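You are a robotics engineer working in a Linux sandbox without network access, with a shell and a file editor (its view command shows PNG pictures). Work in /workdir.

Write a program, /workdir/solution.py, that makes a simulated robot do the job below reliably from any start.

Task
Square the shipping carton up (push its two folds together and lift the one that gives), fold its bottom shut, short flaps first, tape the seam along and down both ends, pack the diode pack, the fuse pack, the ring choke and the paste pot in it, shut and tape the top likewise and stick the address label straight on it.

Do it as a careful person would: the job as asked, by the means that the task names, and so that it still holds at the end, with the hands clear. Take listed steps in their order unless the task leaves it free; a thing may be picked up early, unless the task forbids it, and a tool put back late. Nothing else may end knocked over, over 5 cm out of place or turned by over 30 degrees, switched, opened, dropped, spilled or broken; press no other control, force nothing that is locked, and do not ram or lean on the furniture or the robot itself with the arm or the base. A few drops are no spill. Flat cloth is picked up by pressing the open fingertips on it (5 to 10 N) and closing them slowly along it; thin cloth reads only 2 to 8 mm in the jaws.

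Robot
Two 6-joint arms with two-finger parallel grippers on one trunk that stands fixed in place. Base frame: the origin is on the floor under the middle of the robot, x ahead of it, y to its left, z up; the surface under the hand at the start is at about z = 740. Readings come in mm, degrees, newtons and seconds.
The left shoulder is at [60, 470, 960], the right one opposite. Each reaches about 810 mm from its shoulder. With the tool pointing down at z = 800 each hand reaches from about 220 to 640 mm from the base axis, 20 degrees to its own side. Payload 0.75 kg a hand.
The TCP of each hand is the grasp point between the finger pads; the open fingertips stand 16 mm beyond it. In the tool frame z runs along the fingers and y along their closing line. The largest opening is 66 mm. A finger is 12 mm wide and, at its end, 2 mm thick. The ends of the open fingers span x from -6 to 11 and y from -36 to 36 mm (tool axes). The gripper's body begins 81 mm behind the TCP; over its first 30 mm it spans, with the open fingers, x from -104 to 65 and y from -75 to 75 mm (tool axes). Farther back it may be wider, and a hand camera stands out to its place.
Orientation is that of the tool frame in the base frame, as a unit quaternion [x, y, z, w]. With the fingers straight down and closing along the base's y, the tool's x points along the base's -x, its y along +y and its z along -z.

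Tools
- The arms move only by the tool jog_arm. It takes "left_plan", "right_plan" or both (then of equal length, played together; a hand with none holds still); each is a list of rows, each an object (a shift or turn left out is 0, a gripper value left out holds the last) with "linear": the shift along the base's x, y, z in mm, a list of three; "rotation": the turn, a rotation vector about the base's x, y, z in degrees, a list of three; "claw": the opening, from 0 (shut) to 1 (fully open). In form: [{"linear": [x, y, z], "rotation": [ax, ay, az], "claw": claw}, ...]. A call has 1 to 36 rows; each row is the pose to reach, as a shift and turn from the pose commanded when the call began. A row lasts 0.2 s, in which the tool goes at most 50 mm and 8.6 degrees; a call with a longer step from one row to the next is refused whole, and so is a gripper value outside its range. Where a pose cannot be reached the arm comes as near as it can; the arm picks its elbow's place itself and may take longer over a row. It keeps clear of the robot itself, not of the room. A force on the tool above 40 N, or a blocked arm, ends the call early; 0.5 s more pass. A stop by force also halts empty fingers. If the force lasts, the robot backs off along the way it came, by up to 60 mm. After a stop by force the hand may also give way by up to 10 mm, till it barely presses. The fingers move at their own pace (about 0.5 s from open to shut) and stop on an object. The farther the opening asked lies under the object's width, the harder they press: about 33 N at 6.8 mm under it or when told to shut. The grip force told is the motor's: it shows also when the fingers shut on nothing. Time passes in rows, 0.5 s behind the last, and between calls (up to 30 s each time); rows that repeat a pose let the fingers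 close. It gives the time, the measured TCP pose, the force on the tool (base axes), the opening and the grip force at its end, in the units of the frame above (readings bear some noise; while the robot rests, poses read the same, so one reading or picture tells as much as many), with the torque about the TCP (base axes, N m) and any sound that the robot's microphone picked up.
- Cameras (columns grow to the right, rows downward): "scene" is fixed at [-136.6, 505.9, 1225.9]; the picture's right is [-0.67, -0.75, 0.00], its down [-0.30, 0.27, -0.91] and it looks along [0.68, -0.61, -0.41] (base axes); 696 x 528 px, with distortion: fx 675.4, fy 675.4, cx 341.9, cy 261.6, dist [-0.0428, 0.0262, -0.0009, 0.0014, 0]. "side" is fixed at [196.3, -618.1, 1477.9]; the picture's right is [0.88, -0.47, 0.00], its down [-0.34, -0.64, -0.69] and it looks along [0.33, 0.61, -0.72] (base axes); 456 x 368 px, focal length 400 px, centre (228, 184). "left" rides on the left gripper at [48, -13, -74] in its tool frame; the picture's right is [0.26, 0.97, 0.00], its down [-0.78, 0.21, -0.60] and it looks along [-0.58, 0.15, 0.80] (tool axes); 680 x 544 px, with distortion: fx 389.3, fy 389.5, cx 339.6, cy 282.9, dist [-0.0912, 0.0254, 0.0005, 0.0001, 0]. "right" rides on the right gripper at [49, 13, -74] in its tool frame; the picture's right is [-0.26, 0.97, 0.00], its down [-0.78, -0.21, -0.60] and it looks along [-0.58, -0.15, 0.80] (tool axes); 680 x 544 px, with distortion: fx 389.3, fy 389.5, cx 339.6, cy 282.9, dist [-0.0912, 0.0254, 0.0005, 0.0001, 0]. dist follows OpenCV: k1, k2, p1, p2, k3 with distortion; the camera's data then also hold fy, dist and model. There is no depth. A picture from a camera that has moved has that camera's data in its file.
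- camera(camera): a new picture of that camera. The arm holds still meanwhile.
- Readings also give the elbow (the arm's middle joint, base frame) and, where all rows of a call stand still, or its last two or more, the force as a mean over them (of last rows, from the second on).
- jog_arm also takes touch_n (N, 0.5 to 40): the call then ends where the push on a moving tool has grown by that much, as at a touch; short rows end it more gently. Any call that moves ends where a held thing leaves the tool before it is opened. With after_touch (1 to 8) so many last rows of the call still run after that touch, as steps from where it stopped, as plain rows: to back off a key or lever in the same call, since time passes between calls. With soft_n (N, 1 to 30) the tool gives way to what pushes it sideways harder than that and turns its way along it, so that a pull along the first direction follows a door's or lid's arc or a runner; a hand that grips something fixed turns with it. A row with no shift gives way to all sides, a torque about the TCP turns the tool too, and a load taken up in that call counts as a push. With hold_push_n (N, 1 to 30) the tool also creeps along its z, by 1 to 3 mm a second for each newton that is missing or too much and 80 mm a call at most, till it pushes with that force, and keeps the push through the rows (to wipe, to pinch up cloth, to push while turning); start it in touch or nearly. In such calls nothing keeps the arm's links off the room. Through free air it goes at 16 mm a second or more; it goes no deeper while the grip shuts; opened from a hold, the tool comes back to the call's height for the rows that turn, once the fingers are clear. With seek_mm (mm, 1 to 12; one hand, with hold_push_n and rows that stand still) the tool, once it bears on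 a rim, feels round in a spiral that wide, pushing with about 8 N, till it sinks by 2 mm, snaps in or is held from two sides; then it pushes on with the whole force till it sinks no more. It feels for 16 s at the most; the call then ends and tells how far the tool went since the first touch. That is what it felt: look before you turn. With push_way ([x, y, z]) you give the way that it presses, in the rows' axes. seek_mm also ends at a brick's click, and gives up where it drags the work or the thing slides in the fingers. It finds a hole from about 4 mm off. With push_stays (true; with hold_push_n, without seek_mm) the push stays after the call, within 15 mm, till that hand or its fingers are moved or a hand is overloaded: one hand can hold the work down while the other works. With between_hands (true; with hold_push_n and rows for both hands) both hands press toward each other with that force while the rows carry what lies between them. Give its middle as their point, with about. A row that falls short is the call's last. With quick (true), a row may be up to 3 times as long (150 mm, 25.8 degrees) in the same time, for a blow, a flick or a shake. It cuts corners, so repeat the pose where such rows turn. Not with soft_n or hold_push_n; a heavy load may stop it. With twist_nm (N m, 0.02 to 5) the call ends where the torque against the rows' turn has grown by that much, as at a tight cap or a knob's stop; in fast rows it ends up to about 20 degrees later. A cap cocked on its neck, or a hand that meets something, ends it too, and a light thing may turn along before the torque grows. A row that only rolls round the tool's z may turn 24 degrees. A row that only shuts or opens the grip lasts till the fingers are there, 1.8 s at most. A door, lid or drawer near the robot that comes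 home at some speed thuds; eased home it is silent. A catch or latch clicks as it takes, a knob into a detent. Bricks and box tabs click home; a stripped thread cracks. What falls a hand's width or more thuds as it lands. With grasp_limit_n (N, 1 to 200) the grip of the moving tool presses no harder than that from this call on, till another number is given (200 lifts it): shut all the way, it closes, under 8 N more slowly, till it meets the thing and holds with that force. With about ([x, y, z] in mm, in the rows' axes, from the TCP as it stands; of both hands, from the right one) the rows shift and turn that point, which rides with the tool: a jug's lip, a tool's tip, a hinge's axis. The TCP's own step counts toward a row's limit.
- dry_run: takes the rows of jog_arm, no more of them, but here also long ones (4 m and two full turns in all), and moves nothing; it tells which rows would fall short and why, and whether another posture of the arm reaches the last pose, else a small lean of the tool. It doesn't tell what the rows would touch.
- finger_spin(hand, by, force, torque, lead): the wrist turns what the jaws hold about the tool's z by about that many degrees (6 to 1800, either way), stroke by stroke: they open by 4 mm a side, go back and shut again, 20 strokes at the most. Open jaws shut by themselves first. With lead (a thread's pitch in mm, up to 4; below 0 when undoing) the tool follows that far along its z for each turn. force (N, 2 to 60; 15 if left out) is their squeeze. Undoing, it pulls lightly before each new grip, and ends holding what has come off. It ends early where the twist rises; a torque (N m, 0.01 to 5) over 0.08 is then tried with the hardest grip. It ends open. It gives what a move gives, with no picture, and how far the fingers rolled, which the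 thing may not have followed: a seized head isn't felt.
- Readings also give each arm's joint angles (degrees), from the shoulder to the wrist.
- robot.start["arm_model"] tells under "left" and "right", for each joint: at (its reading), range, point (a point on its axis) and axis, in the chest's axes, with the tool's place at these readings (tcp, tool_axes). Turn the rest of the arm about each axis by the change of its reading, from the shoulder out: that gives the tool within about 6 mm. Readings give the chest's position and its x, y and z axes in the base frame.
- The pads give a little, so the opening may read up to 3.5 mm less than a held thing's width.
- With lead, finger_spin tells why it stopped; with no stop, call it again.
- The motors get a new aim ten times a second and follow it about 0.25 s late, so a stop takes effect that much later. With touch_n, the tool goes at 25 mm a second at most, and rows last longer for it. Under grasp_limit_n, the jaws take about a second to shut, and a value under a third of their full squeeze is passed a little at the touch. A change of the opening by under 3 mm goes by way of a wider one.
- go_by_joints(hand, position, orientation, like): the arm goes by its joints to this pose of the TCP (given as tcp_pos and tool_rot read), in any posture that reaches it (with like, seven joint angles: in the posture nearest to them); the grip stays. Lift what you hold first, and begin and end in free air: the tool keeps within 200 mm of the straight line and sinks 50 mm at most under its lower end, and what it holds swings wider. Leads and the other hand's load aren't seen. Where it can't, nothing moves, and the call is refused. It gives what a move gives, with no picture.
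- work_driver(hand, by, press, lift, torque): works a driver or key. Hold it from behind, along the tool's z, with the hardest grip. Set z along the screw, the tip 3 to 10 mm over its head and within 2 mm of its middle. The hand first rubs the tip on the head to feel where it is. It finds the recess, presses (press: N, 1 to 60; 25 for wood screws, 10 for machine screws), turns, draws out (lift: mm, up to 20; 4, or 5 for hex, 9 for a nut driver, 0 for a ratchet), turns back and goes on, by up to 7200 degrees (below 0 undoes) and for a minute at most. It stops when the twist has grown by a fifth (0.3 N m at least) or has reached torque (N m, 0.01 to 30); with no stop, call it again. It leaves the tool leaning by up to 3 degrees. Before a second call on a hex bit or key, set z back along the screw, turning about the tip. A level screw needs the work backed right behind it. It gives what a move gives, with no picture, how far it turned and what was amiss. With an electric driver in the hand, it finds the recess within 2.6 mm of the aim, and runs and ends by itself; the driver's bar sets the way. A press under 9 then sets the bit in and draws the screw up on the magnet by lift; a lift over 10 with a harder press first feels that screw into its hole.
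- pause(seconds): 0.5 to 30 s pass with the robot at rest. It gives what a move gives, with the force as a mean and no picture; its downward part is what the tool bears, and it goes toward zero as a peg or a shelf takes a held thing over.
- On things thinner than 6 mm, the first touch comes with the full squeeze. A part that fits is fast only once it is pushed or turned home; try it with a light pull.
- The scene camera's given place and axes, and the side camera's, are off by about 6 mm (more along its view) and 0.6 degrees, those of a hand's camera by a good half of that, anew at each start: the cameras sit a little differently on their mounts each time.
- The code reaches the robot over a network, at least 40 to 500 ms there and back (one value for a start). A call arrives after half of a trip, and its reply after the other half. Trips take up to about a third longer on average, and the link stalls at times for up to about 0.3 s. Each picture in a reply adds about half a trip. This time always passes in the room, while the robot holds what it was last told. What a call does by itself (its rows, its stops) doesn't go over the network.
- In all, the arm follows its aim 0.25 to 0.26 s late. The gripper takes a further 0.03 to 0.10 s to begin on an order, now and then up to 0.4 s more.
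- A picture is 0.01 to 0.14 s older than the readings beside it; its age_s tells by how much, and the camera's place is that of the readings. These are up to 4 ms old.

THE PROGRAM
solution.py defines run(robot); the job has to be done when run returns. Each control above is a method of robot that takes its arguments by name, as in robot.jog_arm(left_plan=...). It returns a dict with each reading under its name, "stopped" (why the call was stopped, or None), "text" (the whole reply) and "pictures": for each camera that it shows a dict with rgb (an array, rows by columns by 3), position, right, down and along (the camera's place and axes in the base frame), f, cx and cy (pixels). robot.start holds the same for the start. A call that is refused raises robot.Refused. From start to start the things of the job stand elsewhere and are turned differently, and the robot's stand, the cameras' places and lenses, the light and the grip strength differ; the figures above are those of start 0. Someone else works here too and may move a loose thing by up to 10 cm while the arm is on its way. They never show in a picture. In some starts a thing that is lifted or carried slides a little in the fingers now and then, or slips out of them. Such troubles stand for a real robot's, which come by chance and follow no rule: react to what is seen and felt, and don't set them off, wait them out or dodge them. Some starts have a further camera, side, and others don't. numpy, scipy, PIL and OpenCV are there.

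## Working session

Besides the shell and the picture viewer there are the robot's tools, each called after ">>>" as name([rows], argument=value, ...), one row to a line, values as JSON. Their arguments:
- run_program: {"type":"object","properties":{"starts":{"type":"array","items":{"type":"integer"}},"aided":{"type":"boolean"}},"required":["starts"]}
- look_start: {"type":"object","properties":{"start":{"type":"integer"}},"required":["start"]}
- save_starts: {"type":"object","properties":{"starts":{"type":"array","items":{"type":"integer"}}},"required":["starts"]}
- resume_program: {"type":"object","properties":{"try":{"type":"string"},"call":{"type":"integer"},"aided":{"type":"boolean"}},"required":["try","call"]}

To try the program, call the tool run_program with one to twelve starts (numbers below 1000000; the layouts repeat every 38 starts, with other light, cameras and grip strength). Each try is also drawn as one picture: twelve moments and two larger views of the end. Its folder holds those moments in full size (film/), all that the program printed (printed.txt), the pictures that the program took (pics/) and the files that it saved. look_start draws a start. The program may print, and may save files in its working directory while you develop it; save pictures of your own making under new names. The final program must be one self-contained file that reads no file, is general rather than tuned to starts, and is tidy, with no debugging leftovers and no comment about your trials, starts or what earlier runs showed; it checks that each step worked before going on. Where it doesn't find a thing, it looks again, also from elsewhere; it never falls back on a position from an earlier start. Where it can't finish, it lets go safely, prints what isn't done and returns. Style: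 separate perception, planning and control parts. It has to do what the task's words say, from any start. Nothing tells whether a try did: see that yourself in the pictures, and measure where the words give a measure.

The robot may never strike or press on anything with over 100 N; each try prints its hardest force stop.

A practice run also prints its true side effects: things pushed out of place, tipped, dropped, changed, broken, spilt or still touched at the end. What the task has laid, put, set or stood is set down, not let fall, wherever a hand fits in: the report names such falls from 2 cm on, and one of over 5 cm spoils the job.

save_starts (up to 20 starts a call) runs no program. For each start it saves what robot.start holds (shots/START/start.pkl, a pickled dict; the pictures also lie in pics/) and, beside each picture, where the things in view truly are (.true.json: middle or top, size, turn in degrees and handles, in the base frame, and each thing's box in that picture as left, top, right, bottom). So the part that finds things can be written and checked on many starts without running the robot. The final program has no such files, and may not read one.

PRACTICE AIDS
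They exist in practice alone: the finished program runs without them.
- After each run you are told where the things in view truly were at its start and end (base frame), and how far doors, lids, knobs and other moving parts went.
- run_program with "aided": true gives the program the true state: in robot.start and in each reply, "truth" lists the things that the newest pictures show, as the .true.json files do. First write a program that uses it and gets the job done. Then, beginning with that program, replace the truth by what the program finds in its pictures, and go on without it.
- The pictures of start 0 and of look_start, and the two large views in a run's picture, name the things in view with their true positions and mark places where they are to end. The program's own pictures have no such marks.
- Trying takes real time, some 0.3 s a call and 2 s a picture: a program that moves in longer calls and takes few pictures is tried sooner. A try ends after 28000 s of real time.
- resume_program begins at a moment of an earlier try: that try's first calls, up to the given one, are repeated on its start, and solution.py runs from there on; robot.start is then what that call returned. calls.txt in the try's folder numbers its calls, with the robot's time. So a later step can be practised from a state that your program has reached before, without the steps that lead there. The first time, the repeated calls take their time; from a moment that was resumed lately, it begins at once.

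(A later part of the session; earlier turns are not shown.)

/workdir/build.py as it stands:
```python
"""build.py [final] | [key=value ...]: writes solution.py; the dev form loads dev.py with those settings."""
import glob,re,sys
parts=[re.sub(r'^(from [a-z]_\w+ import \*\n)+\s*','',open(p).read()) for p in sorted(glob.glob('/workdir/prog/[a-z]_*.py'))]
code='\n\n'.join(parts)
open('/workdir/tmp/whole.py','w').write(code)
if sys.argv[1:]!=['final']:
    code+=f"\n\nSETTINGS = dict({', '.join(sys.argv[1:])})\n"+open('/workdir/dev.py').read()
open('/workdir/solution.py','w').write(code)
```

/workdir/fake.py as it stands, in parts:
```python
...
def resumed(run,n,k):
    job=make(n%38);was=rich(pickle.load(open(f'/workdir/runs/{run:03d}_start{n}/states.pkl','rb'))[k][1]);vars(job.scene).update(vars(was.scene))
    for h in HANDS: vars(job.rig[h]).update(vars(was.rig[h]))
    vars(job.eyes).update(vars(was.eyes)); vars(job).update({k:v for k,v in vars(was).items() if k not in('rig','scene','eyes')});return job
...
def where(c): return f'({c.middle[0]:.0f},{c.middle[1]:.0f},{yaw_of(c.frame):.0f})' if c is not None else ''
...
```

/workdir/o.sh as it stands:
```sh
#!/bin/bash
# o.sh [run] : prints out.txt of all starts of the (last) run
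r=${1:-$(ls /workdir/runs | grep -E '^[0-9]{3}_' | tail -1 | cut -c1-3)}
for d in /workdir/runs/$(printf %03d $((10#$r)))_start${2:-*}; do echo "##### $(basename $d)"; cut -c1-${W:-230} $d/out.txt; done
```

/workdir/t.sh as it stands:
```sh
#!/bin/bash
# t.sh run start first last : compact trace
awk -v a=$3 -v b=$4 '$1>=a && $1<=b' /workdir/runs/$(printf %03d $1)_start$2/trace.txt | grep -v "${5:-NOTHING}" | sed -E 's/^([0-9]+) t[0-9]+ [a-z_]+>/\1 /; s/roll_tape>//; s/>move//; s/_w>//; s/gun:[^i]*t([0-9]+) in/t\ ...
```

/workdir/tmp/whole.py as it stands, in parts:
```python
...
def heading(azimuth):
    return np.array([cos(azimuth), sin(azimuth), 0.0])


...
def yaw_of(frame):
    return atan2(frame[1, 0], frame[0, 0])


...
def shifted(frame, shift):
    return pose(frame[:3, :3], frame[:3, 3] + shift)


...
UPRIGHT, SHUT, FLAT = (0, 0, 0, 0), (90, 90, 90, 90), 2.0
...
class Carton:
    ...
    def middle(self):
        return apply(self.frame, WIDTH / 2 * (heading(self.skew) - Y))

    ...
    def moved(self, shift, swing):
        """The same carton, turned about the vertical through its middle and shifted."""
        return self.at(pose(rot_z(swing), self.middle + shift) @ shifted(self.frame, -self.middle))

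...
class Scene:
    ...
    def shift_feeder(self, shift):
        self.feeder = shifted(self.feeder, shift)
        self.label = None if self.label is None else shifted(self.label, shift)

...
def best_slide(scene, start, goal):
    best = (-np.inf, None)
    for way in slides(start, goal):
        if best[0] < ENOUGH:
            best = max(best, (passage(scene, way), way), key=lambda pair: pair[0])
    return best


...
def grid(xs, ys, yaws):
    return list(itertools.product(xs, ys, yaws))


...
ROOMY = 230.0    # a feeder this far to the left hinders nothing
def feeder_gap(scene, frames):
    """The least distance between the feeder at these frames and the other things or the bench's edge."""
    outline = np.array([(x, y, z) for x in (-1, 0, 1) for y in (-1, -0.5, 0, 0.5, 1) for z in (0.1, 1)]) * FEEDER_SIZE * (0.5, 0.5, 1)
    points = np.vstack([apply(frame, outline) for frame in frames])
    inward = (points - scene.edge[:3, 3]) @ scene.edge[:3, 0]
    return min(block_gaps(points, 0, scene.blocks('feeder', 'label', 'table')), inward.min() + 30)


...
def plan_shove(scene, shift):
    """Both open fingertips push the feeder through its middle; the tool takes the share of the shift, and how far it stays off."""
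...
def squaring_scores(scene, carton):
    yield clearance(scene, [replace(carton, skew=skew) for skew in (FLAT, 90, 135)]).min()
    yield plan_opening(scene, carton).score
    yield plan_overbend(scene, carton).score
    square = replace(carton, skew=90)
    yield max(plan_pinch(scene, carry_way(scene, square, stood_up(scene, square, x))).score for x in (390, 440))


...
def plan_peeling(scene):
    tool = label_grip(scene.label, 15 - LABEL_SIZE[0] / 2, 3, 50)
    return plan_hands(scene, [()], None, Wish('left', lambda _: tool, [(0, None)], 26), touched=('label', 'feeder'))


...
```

```bash
cd /workdir; W=200 ./o.sh 71 5 | sed -n '1,200p' | grep -v "^  File\|~~~" | awk '/== 9/,/FAILED/' | cut -c1-200; ./t.sh 71 5 395 426 | head -50
```

```text
== 9 turning the carton over call 329 t0 real 1380
329   carry [ 460. -159.] -13
344 !! ['heard: thud']
350   see mine[ 444 -229  846]y-13 sk90 up[90 90 90 90] -> mine[ 448 -230  858]y-18 sk90 up[90 90 90 90] | true  c[ 449 -232  787]y163t90
350   carry [ 469. -161.] -18
368   see mine[ 448 -230  846]y-18 sk90 up[90 90 90 90] -> mine[ 441 -234  846]y-17 sk90 up[90 90 90 90] | true  c[ 377 -216  844]y74t93
368   carry [ 462. -165.] 163
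389   see mine[ 441 -234  791]y163 sk90 up[90 90 90 90] -> mine[ 440 -236  791]y163 sk90 up[90 90 90 90] | true  c[ 436 -236  856]y-17t90
TROUBLE the carton did not turn over @ 389 turn_over>_t
395   see mine[ 440 -236  791]y163 sk90 up[90 90 90 90] -> mine[ 441 -236  791]y163 sk90 up[90 90 90 90] | true  c[ 436 -236  856]y-17t90
== 10 packing the diode pack call 395 t0 real 1647
395   draw [ 460. -232.] -15
400 !! ['stopped in row 2 (right hand): the force on the tool passed its limit at 46 N (the readings are from after the stop); the commanded pose is now the measured one']
TROUBLE stopped in row 2 (right hand): the force on the tool passed its limit at 46 N (the readings are from after the stop); the commanded pose is now the measured one @ 400 pack>fetch_good>bring>_w>
407   see mine[ 441 -236  791]y-17 sk90 up[0 0 0 0] -> mine[ 446 -224  791]y-17 sk90 up[0 0 2 5] | true  c[ 441 -223  856]y-17t90
407   draw [ 472. -232.] -15
412 !! ['stopped in row 2 (right hand): the force on the tool passed its limit at 47 N (the readings are from after the stop); the commanded pose is now the measured one']
TROUBLE stopped in row 2 (right hand): the force on the tool passed its limit at 47 N (the readings are from after the stop); the commanded pose is now the measured one @ 412 pack>fetch_good>bring>_w>
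419   see mine[ 446 -224  791]y-17 sk90 up[0 0 2 5] -> mine[ 452 -212  791]y-17 sk90 up[0 0 0 5] | true ftf=-3 c[ 446 -211  856]y-17t90
419   draw [ 472. -232.] -15
424 !! ['stopped in row 2 (right hand): the force on the tool passed its limit at 44 N (the readings are from after the stop); the commanded pose is now the measured one']
TROUBLE stopped in row 2 (right hand): the force on the tool passed its limit at 44 N (the readings are from after the stop); the commanded pose is now the measured one @ 424 pack>fetch_good>bring>_w>
431   see mine[ 452 -212  791]y-17 sk90 up[0 0 0 5] -> mine[ 458 -201  791]y-17 sk90 up[0 0 0 5] | true btf=2 ftf=-3 c[ 452 -198  856]y-17t90
431   draw [ 484. -232.] -5
436 !! ['stopped in row 2 (right hand): the force on the tool passed its limit at 41 N (the readings are from after the stop); the commanded pose is now the measured one']
TROUBLE stopped in row 2 (right hand): the force on the tool passed its limit at 41 N (the readings are from after the stop); the commanded pose is now the measured one @ 436 pack>fetch_good>bring>_w>
443   see mine[ 458 -201  791]y-17 sk90 up[0 0 0 5] -> mine[ 463 -188  791]y-17 sk90 up[0 0 0 5] | true ftf=-4 c[ 457 -186  856]y-17t90
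443   draw [ 484. -232.] -5
448 !! ['stopped in row 2 (right hand): the force on the tool passed its limit at 42 N (the readings are from after the stop); the commanded pose is now the measured one']
TROUBLE stopped in row 2 (right hand): the force on the tool passed its limit at 42 N (the readings are from after the stop); the commanded pose is now the measured one @ 448 pack>fetch_good>bring>_w>
448 FAILED ("Trouble(Stopped('stopped in row 2 (right hand): the force on the tool passed its limit at 42 N (the readings are from after the stop); the commanded pose is now the measured one'))", ['at
396 fetch_good>bring>draw>rest>travel |l [326 372 998] e[0 0 1] F[7 -2 2] g65.8/0 c[436 -236 856]y-17t90 
397 fetch_good>bring>draw>approach>travel |r [439 -236 921] e[1 -1 0] F[-9 -5 -2] g30.0/0 c[436 -236 856]y-17t90 
399 fetch_good>bring>draw>approach |r [443 -221 903] e[5 13 28] F[0 3 34] g30.0/0 ftf=-11 c[441 -221 855]y-17t90 
400 fetch_good>bring>draw>approach>settle |r [444 -222 905] e[0 0 0] F[-2 0 3] g30.0/0 ftf=-8 c[442 -221 856]y-17t90 
401 withdraw>stay |r [444 -222 905] e[0 0 0] F[0 0 3] g30.0/0 ftf=-7 c[442 -221 856]y-17t90 
402 withdraw |r [441 -225 944] e[0 -1 -6] F[2 1 -5] g30.0/0 c[441 -223 856]y-17t90 
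403 withdraw>stay |l [325 372 997] e[0 0 0] F[1 0 2] g65.8/0 c[441 -223 856]y-17t90 
404 see>see_carton>look>travel |l [348 -5 1040] e[-1 1 -2] F[-4 10 -1] g65.8/0 c[441 -223 856]y-17t90 
406 see>see_carton>look>travel |r [312 -282 1049] e[-1 0 -1] F[8 5 5] g66.0/0 c[441 -223 856]y-17t90 
408 fetch_good>bring>draw>rest>travel |l [324 371 998] e[-2 -1 1] F[8 -2 2] g65.8/0 c[441 -223 856]y-17t90 
409 fetch_good>bring>draw>approach>travel |r [442 -224 919] e[-1 -1 -2] F[-9 -5 -2] g29.9/0 c[441 -223 856]y-17t90 
411 fetch_good>bring>draw>approach |r [449 -210 903] e[5 12 28] F[2 4 34] g29.8/0 ftf=-13 c[445 -209 855]y-17t90 
412 fetch_good>bring>draw>approach>settle |r [450 -210 905] e[0 0 0] F[-5 -4 2] g29.7/0 ftf=-9 c[447 -210 856]y-17t90 
413 withdraw>stay |r [450 -210 905] e[0 0 0] F[-5 -3 2] g29.8/0 ftf=-7 c[447 -210 856]y-17t90 
414 withdraw |r [448 -212 943] e[0 0 -7] F[2 -1 -6] g30.1/0 ftf=-3 c[446 -211 856]y-17t90 
415 withdraw>stay |l [323 372 998] e[0 0 0] F[1 0 1] g65.8/0 ftf=-3 c[446 -211 856]y-17t90 
416 see>see_carton>look>travel |l [351 4 1039] e[-1 0 -3] F[-4 9 -2] g65.8/0 ftf=-3 c[446 -211 856]y-17t90 
418 see>see_carton>look>travel |r [319 -271 1048] e[-1 1 -3] F[5 5 3] g65.9/0 ftf=-3 c[446 -211 856]y-17t90 
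420 fetch_good>bring>draw>rest>travel |l [328 372 999] e[2 0 2] F[8 -3 2] g65.8/0 ftf=-3 c[446 -211 856]y-17t90 
421 fetch_good>bring>draw>approach>travel |r [449 -211 918] e[0 0 -3] F[-10 -5 -2] g30.0/0 ftf=-3 c[446 -211 856]y-17t90 
423 fetch_good>bring>draw>approach |r [454 -197 903] e[5 13 27] F[4 4 35] g30.0/0 ftf=-15 c[450 -197 854]y-17t90 
424 fetch_good>bring>draw>approach>settle |r [456 -196 904] e[0 0 0] F[-4 -2 4] g29.8/0 ftf=-10 c[453 -197 856]y-17t90 
425 withdraw>stay |r [456 -196 905] e[0 0 0] F[-1 -1 4] g29.8/0 ftf=-8 c[453 -197 856]y-17t90 
426 withdraw |r [451 -201 943] e[-3 -2 -6] F[1 0 -5] g29.8/0 ftf=-3 c[452 -198 856]y-17t90 
```

```bash
cd /workdir; cat prog/b_models.py | sed -n 1,265p
```

```text
from a_geometry import *


# ======================================================================================
# Models of the robot and the things. A block is a frame and its three half sizes.
# ======================================================================================

CORNERS = np.array(list(itertools.product((-1, 1), repeat=3)), float)
MOUNT = {'left': pose(axes_from((-0.5763, 0.1522, 0.803), np.array((0.2565, 0.9666, 0))), (48.4, -12.8, -73.9)),
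         'right': pose(axes_from((-0.5763, -0.1522, 0.803), np.array((-0.2565, 0.9666, 0))), (48.4, 12.8, -73.9))}
NO_BALLS = np.zeros((0, 4))


def block(frame, low, high):
    low, high = np.asarray(low, float), np.asarray(high, float)
    return frame @ pose(None, (low + high) / 2), np.abs(high - low) / 2


def corners(solid):
    return apply(solid[0], CORNERS * solid[1])


def balls_in(low, high, radius):
    """Rows of x, y, z and radius that fill a box."""
    axes = [np.linspace(a + radius, b - radius, int(np.ceil((b - a - 2 * radius) / (1.25 * radius))) + 1)
            if b - a > 2 * radius else [(a + b) / 2] for a, b in zip(low, high)]
    centres = np.stack(np.meshgrid(*axes), -1).reshape(-1, 3)
    return np.column_stack([centres, np.full(len(centres), radius)])


def moved_balls(frame, balls):
    return np.column_stack([apply(frame, balls[:, :3]), balls[:, 3]])


@functools.cache
def finger_balls(gap):
    slices = ((13, -3, 9, 4), (6, -4, 10, 6), (-2, -6, 11, 9), (-12, -9, 14, 13), (-25, -14, 18, 18),
              (-42, -18, 22, 22), (-64, -25, 29, 27))
    return np.vstack([balls_in((low, side * (gap + thick) / 2, z), (high, side * (gap + thick) / 2, z), max(thick / 2, 3))
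                      for z, low, high, thick in slices for side in (-1, 1)])


def wedge_depth(width, gap):
    """How far behind their tips the tapering fingers, at that opening, fill a slot of that width."""
    return np.interp((width - gap) / 2, (2, 8, 16, 22), (0, 16, 36, 56))


@functools.cache
def body_balls(hand):
    camera = 13 * SIDE[hand]
    return np.vstack([balls_in((-24, -78, -97), (24, 78, -97), 17), balls_in((-5, 0, -215), (-5, 0, -100), 36),
                      balls_in((33, camera - 21, -86), (66, camera + 21, -86), 16),
                      balls_in((25, camera, -105), (55, camera, -105), 14),
                      balls_in((-108, -27, -117), (-35, 27, -117), 22)])


def arm_balls(hand, joints, tool_balls):
    """Centres and radii of the tool's balls, then of the forearm's, for a posture or a stack of them."""
    rotations, elbow, wrist = links(hand, joints)
    tcp = wrist + WRIST_TO_TCP * rotations[5][..., 2]
    share = np.linspace(0, 1, 8)[:, None]
    forearm = elbow[..., None, :] * (1 - share) + wrist[..., None, :] * share
    tool = tcp[..., None, :] + tool_balls[:, :3] @ np.swapaxes(rotations[5], -1, -2)
    return np.concatenate([tool, forearm], -2), np.append(tool_balls[:, 3], (62, 55, 45, 40, 40, 40, 38, 40))


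LENGTH, WIDTH, HEIGHT, FLAP, BOARD = 200.0, 140.0, 91.0, 70.0, 3.5
SHORT_HINGE, LONG_HINGE = 42.0, 45.5
OUTER = np.array([LENGTH + 2 * BOARD, WIDTH + 2 * BOARD, HEIGHT + 2 * BOARD]) / 2
UPRIGHT, SHUT, FLAT = (0, 0, 0, 0), (90, 90, 90, 90), 2.0
LYING = pose(rot_x(90), (0, 0, OUTER[1]))


@dataclass(frozen=True)
class Carton:
    """The frame lies in the middle of the squared carton, x along the seam, z toward the flaps in work.

    skew is the angle between the walls. up and down hold the flaps' angles from straight out,
    for the walls at +x, -x, +y and -y.
    """
    frame: np.ndarray
    skew: float = 90.0
    up: tuple = UPRIGHT
    down: tuple = UPRIGHT

    def walls(self):
        """For each wall: a frame on its inner face with x outward, its half length and its hinges' height."""
        slant = WIDTH * heading(self.skew)
        base = np.array([0, -WIDTH / 2, 0])
        places = ((base + X * LENGTH / 2 + slant / 2, self.skew - 90), (base - X * LENGTH / 2 + slant / 2, self.skew + 90),
                  (base + slant, 90), (base, -90))
        return [(self.frame @ flat_pose(*middle, yaw), half, hinge) for (middle, yaw), half, hinge in
                zip(places, (WIDTH / 2, WIDTH / 2, LENGTH / 2, LENGTH / 2), (SHORT_HINGE,) * 2 + (LONG_HINGE,) * 2)]

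    def blocks(self):
        return [(self.frame @ frame, half) for frame, half in carton_blocks(self.skew, self.up, self.down)]

    def boards(self):
        solids = []
        for (wall, half, hinge), up, down in zip(self.walls(), self.up, self.down):
            solids.append(block(wall, (0, -half, -hinge), (BOARD, half, hinge)))
            for end, angle in ((1, up), (-1, down)):
                flap = wall @ pose(rot_y(-end * angle), (0, 0, end * hinge))
                solids.append(block(flap, (0, 1.5 - half, 0), (BOARD, half - 1.5, end * FLAP)))
        return solids

    def flap(self, index, angle):
        """A frame on the hinge of an up flap at that angle: x out of its outer face, z toward its edge."""
        wall, _, hinge = self.walls()[index]
        return wall @ pose(rot_y(-angle), (0, 0, hinge))

    def points(self):
        """Points spread over the boards."""
        spread = np.array([(0, y, z) for y in np.linspace(-1, 1, 7) for z in (-1, -0.33, 0.33, 1)])
        return np.vstack([apply(frame, spread * half) for frame, half in self.blocks()])

    @property
    def middle(self):
        return apply(self.frame, WIDTH / 2 * (heading(self.skew) - Y))

    @property
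    def standing(self):
        return self.frame[2, 2] > 0.5

    @property
    def lying(self):
        return self.frame[2, 1] > 0.5

    @property
    def pinchable(self):
        return self.skew > 45 and self.frame[2, 2] > -0.5 and max(self.up[2:]) < 15

    @property
    def top(self):
        return self.frame[2, 3] + OUTER[2]

    @property
    def loose(self):
        """Whether the walls can still swing, with no flap folded between them."""
        return max(self.up + self.down) < 45

    def covers(self, point):
        return (np.abs(apply(inverse(self.frame), point)[:2]) < OUTER[:2]).all()

    def at(self, frame):
        return replace(self, frame=frame)

    def skewed(self, skew):
        """The same carton with its walls swung; one that lies keeps its lowest wall, any other its middle."""
        carton = replace(self, skew=float(np.clip(skew, FLAT, 135)))
        return carton if self.lying else carton.at(shifted(self.frame, self.middle - carton.middle))

    def moved(self, shift, swing):
        """The same carton, turned about the vertical through its middle and shifted."""
        return self.at(pose(rot_z(swing), self.middle + shift) @ shifted(self.frame, -self.middle))

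    def on(self, table):
        """The same carton, raised or lowered to rest on the table."""
        return self.at(shifted(self.frame, Z * (table - min(corners(solid)[:, 2].min() for solid in self.blocks()))))

    def footing(self):
        """For a carton that lies on its wall: a frame under that wall's middle, x toward the right fold, z up."""
        return self.frame @ inverse(LYING)


@functools.lru_cache(200)
def carton_blocks(skew, up, down):
    return Carton(WORLD, skew, up, down).boards()


def flat_carton(middle):
    return Carton(middle @ pose(None, (-WIDTH / 2, 0, 0)) @ LYING, FLAT)


# The tape gun's frame lies in its roller: x from the handle to the nose, z along the roller.
GUN_HALF = 29.0
GUN_WEIGHT, GUN_MIDDLE = 5.0, np.array([-113, 43, 0.0])
GUN_BLOCKS = (((-162, 4, -29), (-52, 114, 29)), ((-296, 20, -29), (-160, 44, 20)), ((-60, -14, -29), (14, 40, 35)))
GUN_BALLS = np.vstack([balls_in((-296, 21, -14), (-160, 43, 14), 13), balls_in((-60, -12, -29), (12, 12, 40), 12),
                       balls_in((-50, 12, -29), (-8, 30, 29), 9),
                       [(-107 + 36 * cos(a), 59 + 36 * sin(a), z, 20) for a in range(0, 360, 30) for z in (-9, 9)]])
ROLLER = 12.5

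FEEDER_SIZE, FEEDER_DRAG = np.array([110, 120, 75.0]), 12.0
LABEL_SIZE = np.array([114, 76.0])
TRAY_SIZE = np.array([210, 170, 12.0])
TRAY_FLOOR = 5.0
GOODS = {'diode pack': np.array([80, 45, 28.0]), 'fuse pack': np.array([60, 40, 30.0]),
         'ring choke': np.array([46, 46, 22.0]), 'paste pot': np.array([46, 46, 30.0])}
ROUND = ('ring choke', 'paste pot')


def standing(frame, size):
    """The block of a thing whose frame lies in the middle of its foot."""
    return block(frame, size * (-0.5, -0.5, 0), size * (0.5, 0.5, 1))


def load_balls(name, grip):
    """The balls, in the tool's frame, of a thing that is held at the pose grip in its own frame."""
    if name == 'label':
        return np.array([(0, 0, 30, 45.0), (0, -45, 50, 45)])
    size = GOODS.get(name)
    return moved_balls(inverse(grip), GUN_BALLS if size is None else balls_in(size * (-0.5, -0.5, 0), size * (0.5, 0.5, 1), 10))


@dataclass
class Scene:
    """What is known of the room. Until a part of it is seen, a generous block stands for it."""
    table: float = 741.0
    edge: np.ndarray = field(default_factory=lambda: flat_pose(280, -475, 741, 0))
    card: list = field(default_factory=lambda: [block(WORLD, (630, -600, 740), (900, 500, 1020))])
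    carton: Carton = None
    gun: np.ndarray = None
    feeder: np.ndarray = None
    label: np.ndarray = None
    tray: np.ndarray = None
    goods: dict = field(default_factory=dict)

    def solids(self):
        found = {'table': [block(self.edge, (0, -600, -100), (900, 1500, 0))], 'card': self.card,
                 'stand': [block(WORLD, (-300, -700, 600), (170, 700, 835))]
                 + [block(pose(None, place), (-55, -55, -130), (55, 55, 25)) for place in SHOULDER.values()]}
        if self.carton is not None:
            found['carton'] = self.carton.blocks()
        if self.gun is not None:
            found['gun'] = [block(self.gun, *extent) for extent in GUN_BLOCKS]
        if self.feeder is not None:
            found['feeder'] = [standing(self.feeder, FEEDER_SIZE), block(self.feeder, (-63, -52, 68), (-55, 52, 75))]
        if self.label is not None:
            found['label'] = [standing(self.label, np.append(LABEL_SIZE, 2))]
        if self.tray is not None:
            found['tray'] = [standing(self.tray, TRAY_SIZE)]
        found.update({name: [standing(frame, GOODS[name])] for name, frame in self.goods.items()})
        if self.feeder is None or self.carton is None:
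            found['unseen'] = [block(WORLD, (240, -800, 740), (900, 500, self.table + 90))]
        return found

    def floor_at(self, point):
        on_tray = (np.abs(apply(inverse(self.tray), point)[:2]) < TRAY_SIZE[:2] / 2).all()
        return self.table + TRAY_FLOOR * on_tray

    def shift_feeder(self, shift):
        self.feeder = shifted(self.feeder, shift)
        self.label = None if self.label is None else shifted(self.label, shift)

    def take(self, name):
        """The thing is in a hand now."""
        if name in GOODS:
            self.goods.pop(name, None)
        else:
            setattr(self, name, None)

    def lose(self, name, frame):
        """The thing has left the hand at that frame, and lies about there."""
        below = flat_pose(*frame[:2, 3], self.floor_at(frame[:3, 3]) + GUN_HALF * (name == 'gun'), atan2(-frame[0, 1], frame[1, 1]))
        if name in GOODS:
            self.goods[name] = below
        else:
            setattr(self, name, below)

    def only(self, *names):
        return [solid for name in names for solid in self.solids()[name]]

    def blocks(self, *spared):
        return [solid for name, solids in self.solids().items() if name not in spared for solid in solids]
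```

```bash
cd /workdir; ./t.sh 71 5 330 346; echo; ./t.sh 71 24 315 348; echo; ./t.sh 71 13 1 2000 | grep "carry" | head -30
```

```text
331 carry>approach>travel |l [402 -22 808] e[3 0 -1] F[-6 5 5] g0.0/26 c[439 -229 856]y-12t90 
332 carry>approach>travel |r [347 -256 808] e[0 0 -3] F[-4 -2 6] g0.2/24 c[439 -229 856]y-12t90 
335 carry>approach |l [400 -51 797] e[-2 -2 0] F[-6 7 4] g0.0/26 |r [361 -236 794] e[0 0 0] F[-4 -2 6] g0.2/24 c[439 -229 856]y-12t90 
336 carry>approach>settle |l [404 -48 797] e[1 1 1] F[-7 6 5] g0.0/26 c[439 -229 856]y-12t90 
337 carry>approach>settle |l [404 -49 797] e[1 0 0] F[2 -2 1] g0.0/26 c[439 -229 856]y-12t90 
338 carry |l [400 -67 797] e[1 2 1] F[-7 8 4] g0.0/25 |r [366 -217 793] e[0 -1 -2] F[-5 -3 4] g0.2/25 c[439 -229 856]y-12t90 
339 carry>stay |l [400 -69 797] e[1 0 0] F[-3 12 4] g0.0/26 |r [366 -216 791] e[0 0 -3] F[-5 -10 1] g0.2/25 btf=3 c[439 -228 856]y-13t90 
340 carry |l [380 -63 892] e[1 1 -4] F[10 -3 -7] g0.0/26 |r [343 -209 893] e[-2 3 1] F[-2 -4 -6] g0.2/25 btf=4 ftf=5 c[440 -228 902]y-15t93 
341 carry |l [384 -66 950] e[-3 0 -4] F[4 4 -7] g0.0/26 |r [349 -212 947] e[-1 1 -2] F[-10 -6 -1] g0.2/25 btf=4 ftf=5 c[391 -216 855]y165t89 
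342 carry |l [424 -73 947] e[4 1 10] F[-5 12 7] g0.0/26 |r [383 -218 935] e[2 2 4] F[-8 -6 5] g0.2/25 btf=5 ftf=5 c[382 -211 845]y164t88 
343 carry |l [424 -72 937] e[4 2 8] F[4 3 7] g0.0/26 |r [385 -219 926] e[3 1 3] F[1 -6 6] g0.2/25 btf=4 ftf=4 c[384 -211 844]y164t88 
344 carry |l [428 -50 927] e[4 4 -3] F[9 -11 -6] g0.0/26 |r [380 -238 925] e[3 1 0] F[10 1 -5] g0.2/24 c[449 -232 787]y163t90 heard: thud
345 carry>leave |l [423 -25 941] e[2 2 -2] F[10 -9 -5] g0.0/26 |r [391 -264 935] e[2 2 0] F[-2 0 -4] g0.2/25 c[449 -232 787]y163t90 

315 carry>approach>travel |l [320 -17 811] e[1 2 0] F[2 -2 4] g0.1/25 c[391 -211 856]y-1t90 
316 carry>approach>travel |r [303 -258 804] e[-2 0 0] F[3 0 3] g0.0/26 c[391 -211 856]y-1t90 
319 carry>approach |l [310 -38 789] e[-1 1 0] F[-6 8 4] g0.1/26 |r [314 -231 790] e[1 0 -1] F[-3 -2 5] g0.0/26 c[391 -211 856]y-1t90 
320 carry |l [310 -57 789] e[0 1 0] F[-7 9 3] g0.1/25 |r [312 -212 790] e[-1 -1 -1] F[-5 -3 4] g0.0/26 c[391 -211 856]y-1t90 
321 carry>stay |l [308 -60 788] e[-2 -2 -1] F[-7 13 3] g0.1/25 |r [313 -210 790] e[0 1 -1] F[-5 -5 5] g0.0/26 btf=2 c[391 -210 856]y-1t90 
322 carry |l [282 -63 887] e[-9 -5 -1] F[1 0 -6] g0.1/25 |r [291 -208 890] e[-1 3 2] F[-1 0 -7] g0.0/26 ftf=2 c[385 -217 890]y-7t89 
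323 carry |l [287 -65 943] e[-12 -7 -3] F[-2 2 -5] g0.1/25 |r [295 -206 945] e[-3 5 0] F[-7 0 1] g0.0/26 c[344 -215 856]y-13t90 
324 carry |l [320 -67 931] e[-12 -8 2] F[-9 10 0] g0.1/25 |r [326 -205 929] e[-3 7 1] F[-8 -2 1] g0.0/26 c[344 -215 856]y-13t90 
325 carry |l [320 -68 923] e[-13 -9 2] F[1 -1 3] g0.1/25 |r [326 -205 921] e[-3 7 1] F[-4 -1 4] g0.0/26 c[344 -215 856]y-13t90 
326 carry |l [333 -39 920] e[0 0 -3] F[11 -12 -2] g0.1/25 |r [330 -232 923] e[1 -1 1] F[6 2 -6] g0.0/26 c[344 -215 856]y-13t90 
327 carry>leave |l [342 -19 942] e[1 0 -3] F[11 -11 -1] g0.1/25 |r [343 -258 930] e[2 0 1] F[-3 1 -3] g0.0/25 c[344 -215 856]y-13t90 
328 see>see_carton>look>travel |l [296 26 1093] e[-1 0 -1] F[0 0 -5] g66.2/0 c[344 -215 856]y-13t90 
330 see>see_carton>look>travel |r [261 -276 1103] e[1 -3 4] F[1 1 -3] g65.6/0 c[344 -215 856]y-13t90 
333 carry>approach>travel |l [464 -48 810] e[0 -1 0] F[-9 10 4] g0.0/26 c[344 -215 856]y-13t90 
335 carry>approach>travel |r [415 -278 807] e[-1 1 -2] F[2 -1 3] g0.0/23 c[344 -215 856]y-13t90 
338 carry>approach |l [465 -68 789] e[-2 1 0] F[-10 12 4] g0.0/26 |r [418 -256 790] e[1 -1 0] F[-6 -2 4] g0.0/24 c[344 -215 856]y-13t90 
339 carry>approach>settle |l [468 -68 789] e[1 0 0] F[-11 11 4] g0.0/26 c[344 -215 856]y-13t90 
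340 carry |l [463 -88 790] e[1 0 1] F[-12 13 4] g0.0/26 |r [423 -237 789] e[1 0 -1] F[-6 -2 4] g0.0/22 c[343 -215 856]y-13t90 
341 carry>stay |l [464 -90 789] e[1 -2 0] F[-8 15 4] g0.0/26 |r [424 -236 790] e[2 0 -1] F[-8 -7 4] g0.0/23 btf=2 ftf=2 c[344 -216 856]y-13t90 
342 carry |l [474 -86 878] e[-4 -5 -10] F[2 4 -7] g0.0/26 |r [449 -233 887] e[1 -1 -1] F[9 -5 -2] g0.0/24 btf=6 ftf=4 c[345 -223 892]y-4t92 
343 carry |l [466 -73 941] e[-1 -3 -5] F[16 -11 -1] g0.0/26 |r [447 -221 943] e[0 1 -2] F[8 -1 -4] g0.0/23 btf=6 ftf=4 c[403 -225 851]y163t93 
344 carry |l [413 -73 928] e[-15 -15 -1] F[11 -14 -2] g0.0/26 |r [414 -200 927] e[-7 12 -2] F[2 0 5] g0.0/23 c[380 -165 787]y-137t90 
345 carry |l [413 -73 922] e[-16 -14 1] F[2 -3 4] g0.0/25 |r [414 -200 919] e[-7 11 -1] F[2 -1 6] g0.0/24 c[379 -165 787]y-137t90 
346 carry |l [433 -39 919] e[3 -1 -4] F[11 -12 -3] g0.0/26 |r [420 -231 923] e[0 1 0] F[6 2 -7] g0.0/24 c[379 -165 787]y-137t90 
347 carry>leave |l [427 -20 942] e[3 -2 -3] F[11 -10 -2] g0.0/26 |r [401 -253 930] e[1 0 2] F[4 1 -9] g0.0/23 c[379 -165 787]y-137t90 

278 carry>approach>travel |l [335 -30 810] e[0 1 -1] F[4 -4 3] g0.1/26 c[405 -225 856]y-1t90 
279 carry>approach>travel |r [318 -268 807] e[1 -1 -2] F[-1 -1 5] g0.0/23 c[405 -225 856]y-1t90 
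282 carry>approach |l [326 -49 790] e[-1 1 0] F[-7 9 4] g0.1/26 |r [327 -244 791] e[0 0 -1] F[-3 -2 6] g0.0/23 c[405 -225 856]y-1t90 
283 carry |l [326 -69 791] e[0 1 1] F[-8 10 3] g0.1/26 |r [327 -224 791] e[-1 0 -1] F[-3 -2 4] g0.0/23 c[405 -224 856]y-1t90 
284 carry>stay |l [325 -70 790] e[-1 0 0] F[-9 16 3] g0.1/26 |r [328 -223 791] e[0 1 -1] F[-2 -7 1] g0.0/23 btf=2 c[405 -224 856]y-1t90 
285 carry |l [305 -71 884] e[-2 -1 -5] F[1 4 -6] g0.1/26 |r [305 -221 890] e[-2 3 0] F[-1 -4 -7] g0.0/23 btf=6 ftf=3 c[405 -234 893]y-6t88 
286 carry |l [308 -74 947] e[-6 -5 0] F[-5 8 -3] g0.1/26 |r [310 -219 946] e[-3 5 0] F[-7 -2 0] g0.0/23 btf=6 ftf=4 c[388 -234 855]y172t90 
287 carry |l [335 -79 933] e[-13 -8 3] F[-11 13 0] g0.1/26 |r [339 -217 930] e[-5 8 1] F[-8 -2 2] g0.0/23 btf=2 ftf=2 c[442 -228 844]y94t87 
288 carry |l [336 -79 925] e[-12 -8 3] F[2 -2 5] g0.1/26 |r [341 -216 921] e[-4 8 0] F[0 -2 3] g0.0/23 btf=2 ftf=2 c[444 -230 843]y81t87 
289 carry |l [350 -51 920] e[1 0 -3] F[13 -13 -2] g0.1/26 |r [344 -244 923] e[0 1 0] F[8 2 -6] g0.0/23 btf=2 ftf=2 c[444 -230 843]y81t87 
290 carry>leave |l [359 -31 942] e[2 0 -3] F[12 -12 -2] g0.1/25 |r [360 -268 932] e[0 0 0] F[-8 0 2] g0.0/23 btf=2 ftf=2 c[444 -230 843]y81t87 
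295 carry>approach>travel |l [410 -27 814] e[0 1 0] F[-10 8 4] g0.0/25 btf=2 c[444 -230 843]y81t87 
297 carry>approach>travel |r [369 -262 808] e[-1 -1 -3] F[1 0 4] g0.0/26 btf=2 ftf=2 c[444 -230 843]y81t87 
300 carry>approach |l [405 -50 793] e[-2 -1 1] F[-9 10 4] g0.0/25 |r [384 -241 792] e[1 -1 -2] F[-4 -2 6] g0.0/26 btf=2 ftf=2 c[444 -230 843]y81t87 
301 carry>approach>settle |l [407 -48 792] e[0 0 -1] F[-9 8 4] g0.0/25 |r [383 -240 795] e[-1 0 1] F[4 1 -9] g0.0/26 btf=2 ftf=2 c[444 -230 843]y81t87 
302 carry>approach>settle |r [383 -240 795] e[-1 0 1] F[-4 -1 4] g0.0/26 btf=2 ftf=2 c[444 -230 843]y81t87 
303 carry |l [405 -67 792] e[1 1 0] F[-10 10 4] g0.0/25 |r [386 -220 795] e[0 0 1] F[-4 -2 5] g0.0/26 btf=2 ftf=2 c[444 -230 843]y81t87 
304 carry>stay |l [404 -68 792] e[0 0 0] F[-9 15 2] g0.0/25 |r [387 -219 795] e[0 2 1] F[-5 -7 5] g0.0/26 btf=2 ftf=3 c[444 -230 843]y80t87 
305 carry |l [386 -66 847] e[-2 -1 -5] F[13 -10 -6] g0.0/25 |r [367 -214 853] e[-3 4 1] F[-1 -2 -7] g0.0/26 btf=5 ftf=4 c[439 -235 867]y171t94 
306 carry |l [388 -68 878] e[-5 -2 -4] F[-11 14 -1] g0.0/26 |r [371 -214 881] e[-3 4 1] F[-7 -5 3] g0.0/26 btf=8 ftf=4 c[408 -235 819]y168t101 
307 carry |l [414 -74 862] e[-3 -4 8] F[-11 15 5] g0.0/25 |r [393 -219 855] e[-2 3 3] F[-9 -7 4] g0.0/26 btf=8 ftf=6 c[439 -233 794]y169t93 
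308 carry |l [416 -74 853] e[-1 -4 7] F[-1 6 6] g0.0/25 |r [395 -220 848] e[-1 2 4] F[-9 -7 8] g0.0/25 btf=6 ftf=6 c[441 -231 787]y169t90 
309 carry |l [423 -49 843] e[2 2 -5] F[14 -13 -4] g0.0/26 |r [390 -240 847] e[-2 1 1] F[9 2 -8] g0.0/26 btf=2 c[440 -230 787]y169t90 
310 carry>leave |l [427 -28 865] e[2 1 -4] F[13 -11 -5] g0.0/25 |r [404 -266 857] e[-1 1 1] F[0 0 -7] g0.0/26 btf=2 c[440 -230 787]y169t90 
543 bring>carry>approach>travel |l [392 7 808] e[1 1 0] F[-8 8 4] g0.1/24 btf=53 c[393 -187 787]y178t90 
544 bring>carry>approach>travel |r [388 -230 804] e[-1 0 -1] F[0 0 3] g0.0/26 btf=53 ftf=53 c[393 -187 787]y178t90 
547 bring>carry>approach |l [389 -14 786] e[-1 0 0] F[-7 7 5] g0.1/24 |r [391 -208 786] e[1 0 1] F[-6 -3 4] g0.0/26 btf=53 ftf=53 c[393 -187 787]y178t90 
548 bring>carry |l [389 -34 787] e[-1 0 1] F[-8 8 4] g0.1/24 |r [393 -188 786] e[1 -1 0] F[-7 -4 5] g0.0/26 btf=53 ftf=53 c[393 -187 787]y178t90 
549 bring>carry>stay |l [389 -35 787] e[-1 0 1] F[-7 14 4] g0.1/24 |r [394 -188 786] e[3 0 0] F[-2 -7 5] g0.0/26 btf=53 ftf=53 c[394 -187 787]y178t90 
550 bring>carry |l [392 -37 784] e[-1 2 -2] F[-9 16 5] g0.1/24 |r [394 -189 786] e[-1 2 0] F[-7 -7 5] g0.0/26 btf=53 ftf=53 c[394 -189 787]y177t90 
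```

```bash
cd /workdir; W=200 ./o.sh 71 11 | head -8; ./t.sh 71 11 53 70; echo; ./t.sh 71 5 466 478; cat fake.py | sed -n 1,200p | grep -n "def \|^class" ; sed -n '/^def resumed/,/^$/p' fake.py
```

```text
##### 071_start11
== 0 calibrating the cameras call 0 t0 real 0
== 1 finding the things call 36 t115 real 171
== 2 making room call 52 t0 real 231
== 3 opening the carton call 68 t0 real 279
TROUBLE there is no room for the carton @ 68 open_carton>bring>_t
74   see mine[452 -50 739]y-82 sk2 up[0 0 0 0] -> mine[460 -22 739]y-82 sk3 up[0 0 0 0] | true lw=2 c[457 -24 742]y-82t0
TROUBLE there is no room for the carton @ 74 open_carton>bring>_t
53 shove_feeder>rest>travel |l [326 372 1000] e[0 0 3] F[8 -4 1] g66.1/0 bw=178 rw=2 c[450 -51 742]y-82t0 
54 shove_feeder>approach>travel |r [430 44 781] e[-1 1 0] F[-6 -6 5] g65.9/0 lw=2 c[450 -51 742]y-82t0 
55 shove_feeder>approach |r [440 64 765] e[1 -2 3] F[-7 -8 6] g65.9/0 lw=2 c[451 -50 742]y-83t0 
56 shove_feeder>approach>settle |r [442 67 767] e[4 1 5] F[-7 -8 13] g65.9/0 lw=2 c[454 -47 742]y-83t0 
57 shove_feeder>approach>settle |r [438 68 765] e[0 2 4] F[2 3 10] g65.9/0 lw=2 c[454 -47 742]y-83t0 
58 shove_feeder>approach>settle |r [438 67 765] e[0 2 3] F[0 1 10] g65.9/0 lw=2 c[453 -47 742]y-83t0 
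59 shove_feeder |r [448 76 766] e[8 -4 4] F[-10 -18 20] g65.9/0 lw=2 c[458 -38 742]y-84t0 
60 shove_feeder>stay |r [448 76 765] e[8 -4 3] F[-6 -18 16] g65.9/0 lw=2 c[458 -38 742]y-84t0 
61 shove_feeder |r [466 121 765] e[7 -4 4] F[-16 -26 18] g65.9/0 lw=2 c[477 5 742]y-85t0 
62 shove_feeder |r [449 107 765] e[-6 6 4] F[7 10 1] g65.9/0 lw=2 c[463 -8 742]y-84t0 
63 shove_feeder>leave |r [446 76 765] e[-3 -2 -15] F[8 10 -9] g65.9/0 lw=2 c[457 -24 742]y-82t0 
64 shove_feeder>rest>travel |r [320 -373 992] e[-6 -1 -5] F[7 3 1] g65.9/0 bw=178 rw=2 c[457 -24 742]y-82t0 
65 shove_feeder>find_feeder>find>look>travel |l [396 227 998] e[-1 -1 -1] F[-9 5 -4] g66.1/0 lw=2 c[457 -24 742]y-82t0 
67 shove_feeder>find_feeder>find>look>travel |l [395 188 972] e[0 0 1] F[-8 6 -2] g66.1/0 lw=2 c[457 -24 742]y-82t0 
69 withdraw>stay |r [314 -377 987] e[-4 -3 -5] F[6 2 1] g65.9/0 lw=2 c[457 -24 742]y-82t0 
70 withdraw>stay |l [397 187 973] e[1 -1 0] F[-9 6 -4] g66.1/0 lw=2 c[457 -24 742]y-82t0 

466 restore_feeder>shove_feeder |l [404 181 760] e[-2 2 -2] F[8 -4 -8] g65.8/0 c[461 -177 856]y-17t90 
467 restore_feeder>shove_feeder>leave |l [404 199 784] e[0 1 -1] F[7 -3 -7] g65.8/0 c[461 -177 856]y-17t90 
468 restore_feeder>shove_feeder>rest>travel |r [324 -375 995] e[-2 -3 -2] F[-3 0 -2] g29.9/0 c[461 -177 856]y-17t90 
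469 restore_feeder>shove_feeder>find_feeder>find>look>travel |l [346 145 997] e[0 1 -1] F[0 -1 -6] g65.8/0 ftf=-4 c[461 -177 856]y-17t90 
471 restore_feeder>shove_feeder>find_feeder>find>look>travel |l [316 110 973] e[0 2 -1] F[-2 2 1] g65.8/0 ftf=-4 c[461 -177 856]y-17t90 
473 restore_feeder>shove_feeder>rest>travel |r [325 -373 997] e[-1 -1 0] F[-5 -1 -5] g29.9/0 ftf=-4 c[461 -177 856]y-17t90 
474 restore_feeder>shove_feeder>approach>travel |l [308 100 789] e[-2 -1 0] F[1 -1 3] g65.8/0 ftf=-4 c[461 -177 856]y-17t90 
475 restore_feeder>shove_feeder>approach |l [328 104 766] e[-1 1 0] F[-3 7 6] g65.8/0 c[461 -177 856]y-17t90 
476 restore_feeder>shove_feeder>approach>settle |l [329 101 767] e[0 -1 1] F[-3 9 4] g65.8/0 c[461 -177 856]y-17t90 
477 restore_feeder>shove_feeder |l [333 96 764] e[-11 -8 -2] F[-9 10 5] g65.5/0 c[461 -177 856]y-17t90 
478 restore_feeder>shove_feeder>stay |l [344 98 765] e[0 0 0] F[0 1 0] g65.5/0 c[461 -177 856]y-17t90 
7:class Fake:
9:    def __init__(s,n): s.start=pickle.load(open(f'/workdir/shots/{n}/start.pkl','rb'))
11:def play(self,rows,gaps=None,pushes=None):
22:def picture(self,c): COUNT['pics']+=1
23:def feel_down(self,*hands): self.move(**{h:shifted(self[h].goal,-6*Z) for h in hands})
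25:def truth(n):
27:    def fr(k,z,dy=0): return flat_pose(*T[k]['centre'][:2],z,T[k]['yaw']+dy)
39:def make(n):
41:    def cal(): job.scene.card=F['card']
43:    def find(self,name,near,hands,reach=130,swing=180,rise=0,distance=340,wanted=2,views=()):
57:def surveyed(n):
59:def rich(x):
65:def resumed(run,n,k):
69:def gaps(job,h):
72:def where(c): return f'({c.middle[0]:.0f},{c.middle[1]:.0f},{yaw_of(c.frame):.0f})' if c is not None else ''
77:        def w(self,goal,f=getattr(Job,k),k=k):
def resumed(run,n,k):
    job=make(n%38);was=rich(pickle.load(open(f'/workdir/runs/{run:03d}_start{n}/states.pkl','rb'))[k][1]);vars(job.scene).update(vars(was.scene))
    for h in HANDS: vars(job.rig[h]).update(vars(was.rig[h]))
    vars(job.eyes).update(vars(was.eyes)); vars(job).update({k:v for k,v in vars(was).items() if k not in('rig','scene','eyes')});return job
def gaps(job,h):
    a=job.rig[h];c,r=arm_balls(h,a.target,a.tool_balls());o=job.rig[OTHER[h]].balls()
    return a.target.round(),{k:round(float(block_gaps(c,r,v))) for k,v in job.scene.solids().items() if block_gaps(c,r,v)<40},round(float(ball_gaps(c,r,*o)))
def where(c): return f'({c.middle[0]:.0f},{c.middle[1]:.0f},{yaw_of(c.frame):.0f})' if c is not None else ''
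if __name__=='__main__':
    _sh=Job.shove_feeder
    Job.shove_feeder=lambda self,sh:(LOG.append(f'shove{sh[:2].round()}'),_sh(self,sh))
    for k in ('drag','draw','carry'):
        def w(self,goal,f=getattr(Job,k),k=k):
            LOG.append(k+where(goal));return f(self,goal)
        setattr(Job,k,w)
    for n in map(int,sys.argv[1:]):
        job=make(n);t0=time.process_time();LOG=[]
        for k in COUNT: COUNT[k]=0
        for k,(name,stage) in enumerate(job.stages()):
            t=time.process_time()
            try: stage()
            except Exception as e:
                print(n,'FAIL',k,name,LOG,traceback.format_exc(limit=-3) if not isinstance(e,Trouble) or VERBOSE else (e,[f.name for f in traceback.extract_tb(e.__traceback__)[1:]]));pickle.dump(G['vars'](job.scene) if 0 else 0,open('/dev/null','wb'));break
            LOG.append(f'[{k}:{time.process_time()-t:.0f}s]')
        else: print(n,'ok',' '.join(LOG),COUNT,f'{time.process_time()-t0:.0f}s')
```

```bash
cd /workdir; sed -n '/^def share_of/,/^$/p;/^def locate_carton/,/^def [a-z_]*(.*):$/p' prog/c_perception.py; grep -n "^def \|^class \|^[A-Z_]* =" prog/c_perception.py; ls runs/071_start11 runs/071_start11/film
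```

```text
def locate_carton(views, carton, flaps=()):
    """The carton as the views show it, and how well it fits; the named up flaps are measured too."""
    def changed(start, values):
        return replace(start, frame=nudged(start.frame, values[:3]),
                       up=tuple(np.clip(start.up + values[4:], -60, 92).tolist())).skewed(start.skew + values[3])

    def fitted(start, steps, rounds):
        values, quality = fit(views, board_colour, lambda v: [corners(solid) for solid in changed(start, v).blocks()], steps, rounds)
        return changed(start, values), quality

    rough, _ = fitted(carton, (32, 32, 8, 0, 0, 0, 0, 0), 3)
    return fitted(rough, (4, 4, 2, 8 * carton.loose, *(44 * (k in flaps) for k in range(4))), 5)


def shows_bench(view, edge):
def share_of(views, colour, points):
    """In what share of the points, as far as the views see them, the colour shows."""
    votes = np.concatenate([seen_values(view, colour(view), points) for view in views])
    return np.mean(votes > 0) if len(votes) > len(points) / 4 else np.nan
11:class View:
60:def find_tracks(views):
91:def calibrate(views):
145:def table_tint(views):
151:def find_card(spots, table):
171:def board_colour(view):
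176:def other_than_board(view):
180:def red_colour(view):
184:def paper(view):
188:def label_colour(view):
192:def dark_colour(view):
196:def bench_colour(view):
201:def tape_colour(view):
205:def filled(votes):
212:def pack_colour(lit, shaded):
220:def choke_colour(view):
224:def pot_colour(view):
233:def disc(centre, radius, heights):
237:def brick(low, high):
242:class Looks:
258:def pack_looks(name, *tints):
262:LOOKS = {'diode pack': pack_looks('diode pack', DIODE_TINT, (-0.08, 0.4)), 'fuse pack': pack_looks('fuse pack', FUSE_TINT, FUSE_TINT),
272:def cover(view, parts):
284:def fit(views, colour, shape, steps, rounds=6):
321:def nudged(frame, values):
326:def search(views, looks, near, reach, swing):
351:def locate(views, name, near, reach=130, swing=180, rise=0):
362:def giving_way(views, middle):
372:def locate_carton(views, carton, flaps=()):
386:def shows_bench(view, edge):
394:def disagreement(view, carton, edge):
406:def find_edge(views, table):
419:def seen_values(view, image, points):
426:def patch(middle, half, height):
431:def share_of(views, colour, points):
runs/071_start11:
calls.txt
film
film.png
out.txt
pics
printed.txt
shots.pkl
solution.py
states.pkl
trace.txt

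runs/071_start11/film:
00_0s.png
01_29s.png
02_52s.png
03_73s.png
04_97s.png
05_127s.png
06_145s.png
07_173s.png
08_205s.png
09_242s.png
10_288s.png
11_338s.png
```

```bash
cd /workdir; python build.py final >/dev/null; cat > tmp/u1.py <<'E'
import os; os.environ['nobuild']='1'
from fake import *
np.set_printoptions(precision=0,suppress=True)
for k in (2,3):
    job=resumed(71,11,k); s=job.scene
    print(k,'feeder',s.feeder[:3,3],yaw_of(s.feeder),'gun',s.gun[:3,3],yaw_of(s.gun),'tray',s.tray[:3,3],yaw_of(s.tray),'edge',s.edge[:3,3],yaw_of(s.edge),where(s.carton),'table',s.table)
job=resumed(71,11,2); s=job.scene
square=yaw_of(s.feeder)+90
for length in np.arange(ROOMY - s.feeder[1, 3], 40, -20):
  for swing in (0,-8,8,-16,16):
    shift=length*heading(square+swing); there=replace(s); there.shift_feeder(shift)
    print(length.round(),swing,round(feeder_gap(s,[shifted(s.feeder,share*shift) for share in (.25,.5,.75,1)])+4),round(plan_shove(s,shift).score),round(plan_peeling(there).score))
job=resumed(71,11,3); s=job.scene; c=replace(s.carton,skew=FLAT)
for seed in grid((400, 450, 500), (-90, -150, -210, -270), (-90, -70, -110)):
    here=np.append(c.middle[:2],yaw_of(c.frame)); ch=np.array(seed)-here; t=c.moved(np.append(ch[:2],0),ch[2])
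    g=squaring_scores(s,t); r=[]
    for v in g:
        r.append(round(v))
        if v<-25: break
    print(seed,r,round(best_slide(s,c,t)[0]))
E
PYTHONPATH=. python tmp/u1.py
```

```text
Traceback (most recent call last):
  File "/workdir/tmp/u1.py", line 2, in <module>
    from fake import *
  File "/workdir/fake.py", line 4, in <module>
    G={};exec(compile(open('/workdir/tmp/whole.py').read(),'/workdir/tmp/whole.py','exec'),G);globals().update({k:v for k,v in G.items() if k!='__name__'})
         ~~~~^^^^^^^^^^^^^^^^^^^^^^^^^^^^^^^^^^^^^^^^^^^^^^^^^^^^^^^^^^^^^^^^^^^^^^^^^^^^^^^^
  File "/workdir/tmp/whole.py", line 11, in <module>
    import cv2
ModuleNotFoundError: No module named 'cv2'
```

```bash
cd /workdir; cat > py <<'E'
#!/bin/bash
cd /workdir; PYTHONPATH=$PYTHONPATH:/workdir nobuild=1 exec python "$@"
E
chmod +x py; ./py tmp/u1.py
```

```text
2 feeder [464. 141. 738.] -6.249999999999998 gun [ 655. -445.  767.] 14.999999999999996 tray [645. 254. 738.] -82.5 edge [ 284. -200.  738.] 0.25464623227285355 (462,-119,-82) table 737.625
3 feeder [480. 185. 737.] -7.999999999999998 gun [ 655. -445.  767.] 14.999999999999996 tray [645. 254. 738.] -82.5 edge [ 284. -200.  738.] 0.25464623227285355 (462,-119,-82) table 737.625
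89.0 0 24 -21 14
89.0 -8 13 -22 13
89.0 8 37 -19 15
89.0 -16 -1 -21 13
89.0 16 43 -16 16
69.0 0 29 -11 16
69.0 -8 20 -11 15
69.0 8 38 -11 16
69.0 -16 11 -11 15
69.0 16 38 -10 17
49.0 0 32 0 17
49.0 -8 27 1 17
49.0 8 33 0 18
49.0 -16 21 1 17
49.0 16 33 0 18
(400, -90, -90) [-5, -16, -18, -18] 16
(400, -90, -70) [-34] -34
(400, -90, -110) [-16, -23, 13, 4] -16
(400, -150, -90) [16, 11, -18, -16] 16
(400, -150, -70) [-34] -34
(400, -150, -110) [-16, -17, 11, 5] -16
(400, -210, -90) [-5, 13, -18, -16] -5
(400, -210, -70) [-35] -35
(400, -210, -110) [-17, 1, 9, 7] -17
(400, -270, -90) [-5, -24, -20, -16] -5
(400, -270, -70) [-35] -35
(400, -270, -110) [-17, -34] -17
(450, -90, -90) [-5, -24, 10, 5] 40
(450, -90, -70) [-5, 8, 1, 7] 14
(450, -90, -110) [-5, -20, 12, 10] 31
(450, -150, -90) [19, -12, 8, 7] 32
(450, -150, -70) [10, -10, -13, 15] 16
(450, -150, -110) [11, -21, 11, 13] 20
(450, -210, -90) [-5, 7, 4, 7] -5
(450, -210, -70) [-5, -22, -22, 15] -5
(450, -210, -110) [-5, -24, 8, 13] -5
(450, -270, -90) [-5, -20, -20, 8] -5
(450, -270, -70) [-5, -22, -109] -5
(450, -270, -110) [-5, -109] -5
(500, -90, -90) [-5, -24, 14, 5] 39
(500, -90, -70) [-5, -11, 7, 7] 18
(500, -90, -110) [-5, -19, 7, 10] 13
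(500, -150, -90) [19, -17, -11, 7] 31
(500, -150, -70) [7, -18, -22, 15] 18
(500, -150, -110) [7, -22, 5, 13] 7
(500, -210, -90) [-5, -22, -20, 7] -5
(500, -210, -70) [-5, -22, -22, 16] -5
(500, -210, -110) [-5, -109] -5
(500, -270, -90) [-5, -54] -5
(500, -270, -70) [-5, -23, -109] -5
(500, -270, -110) [-5, -109] -5
```

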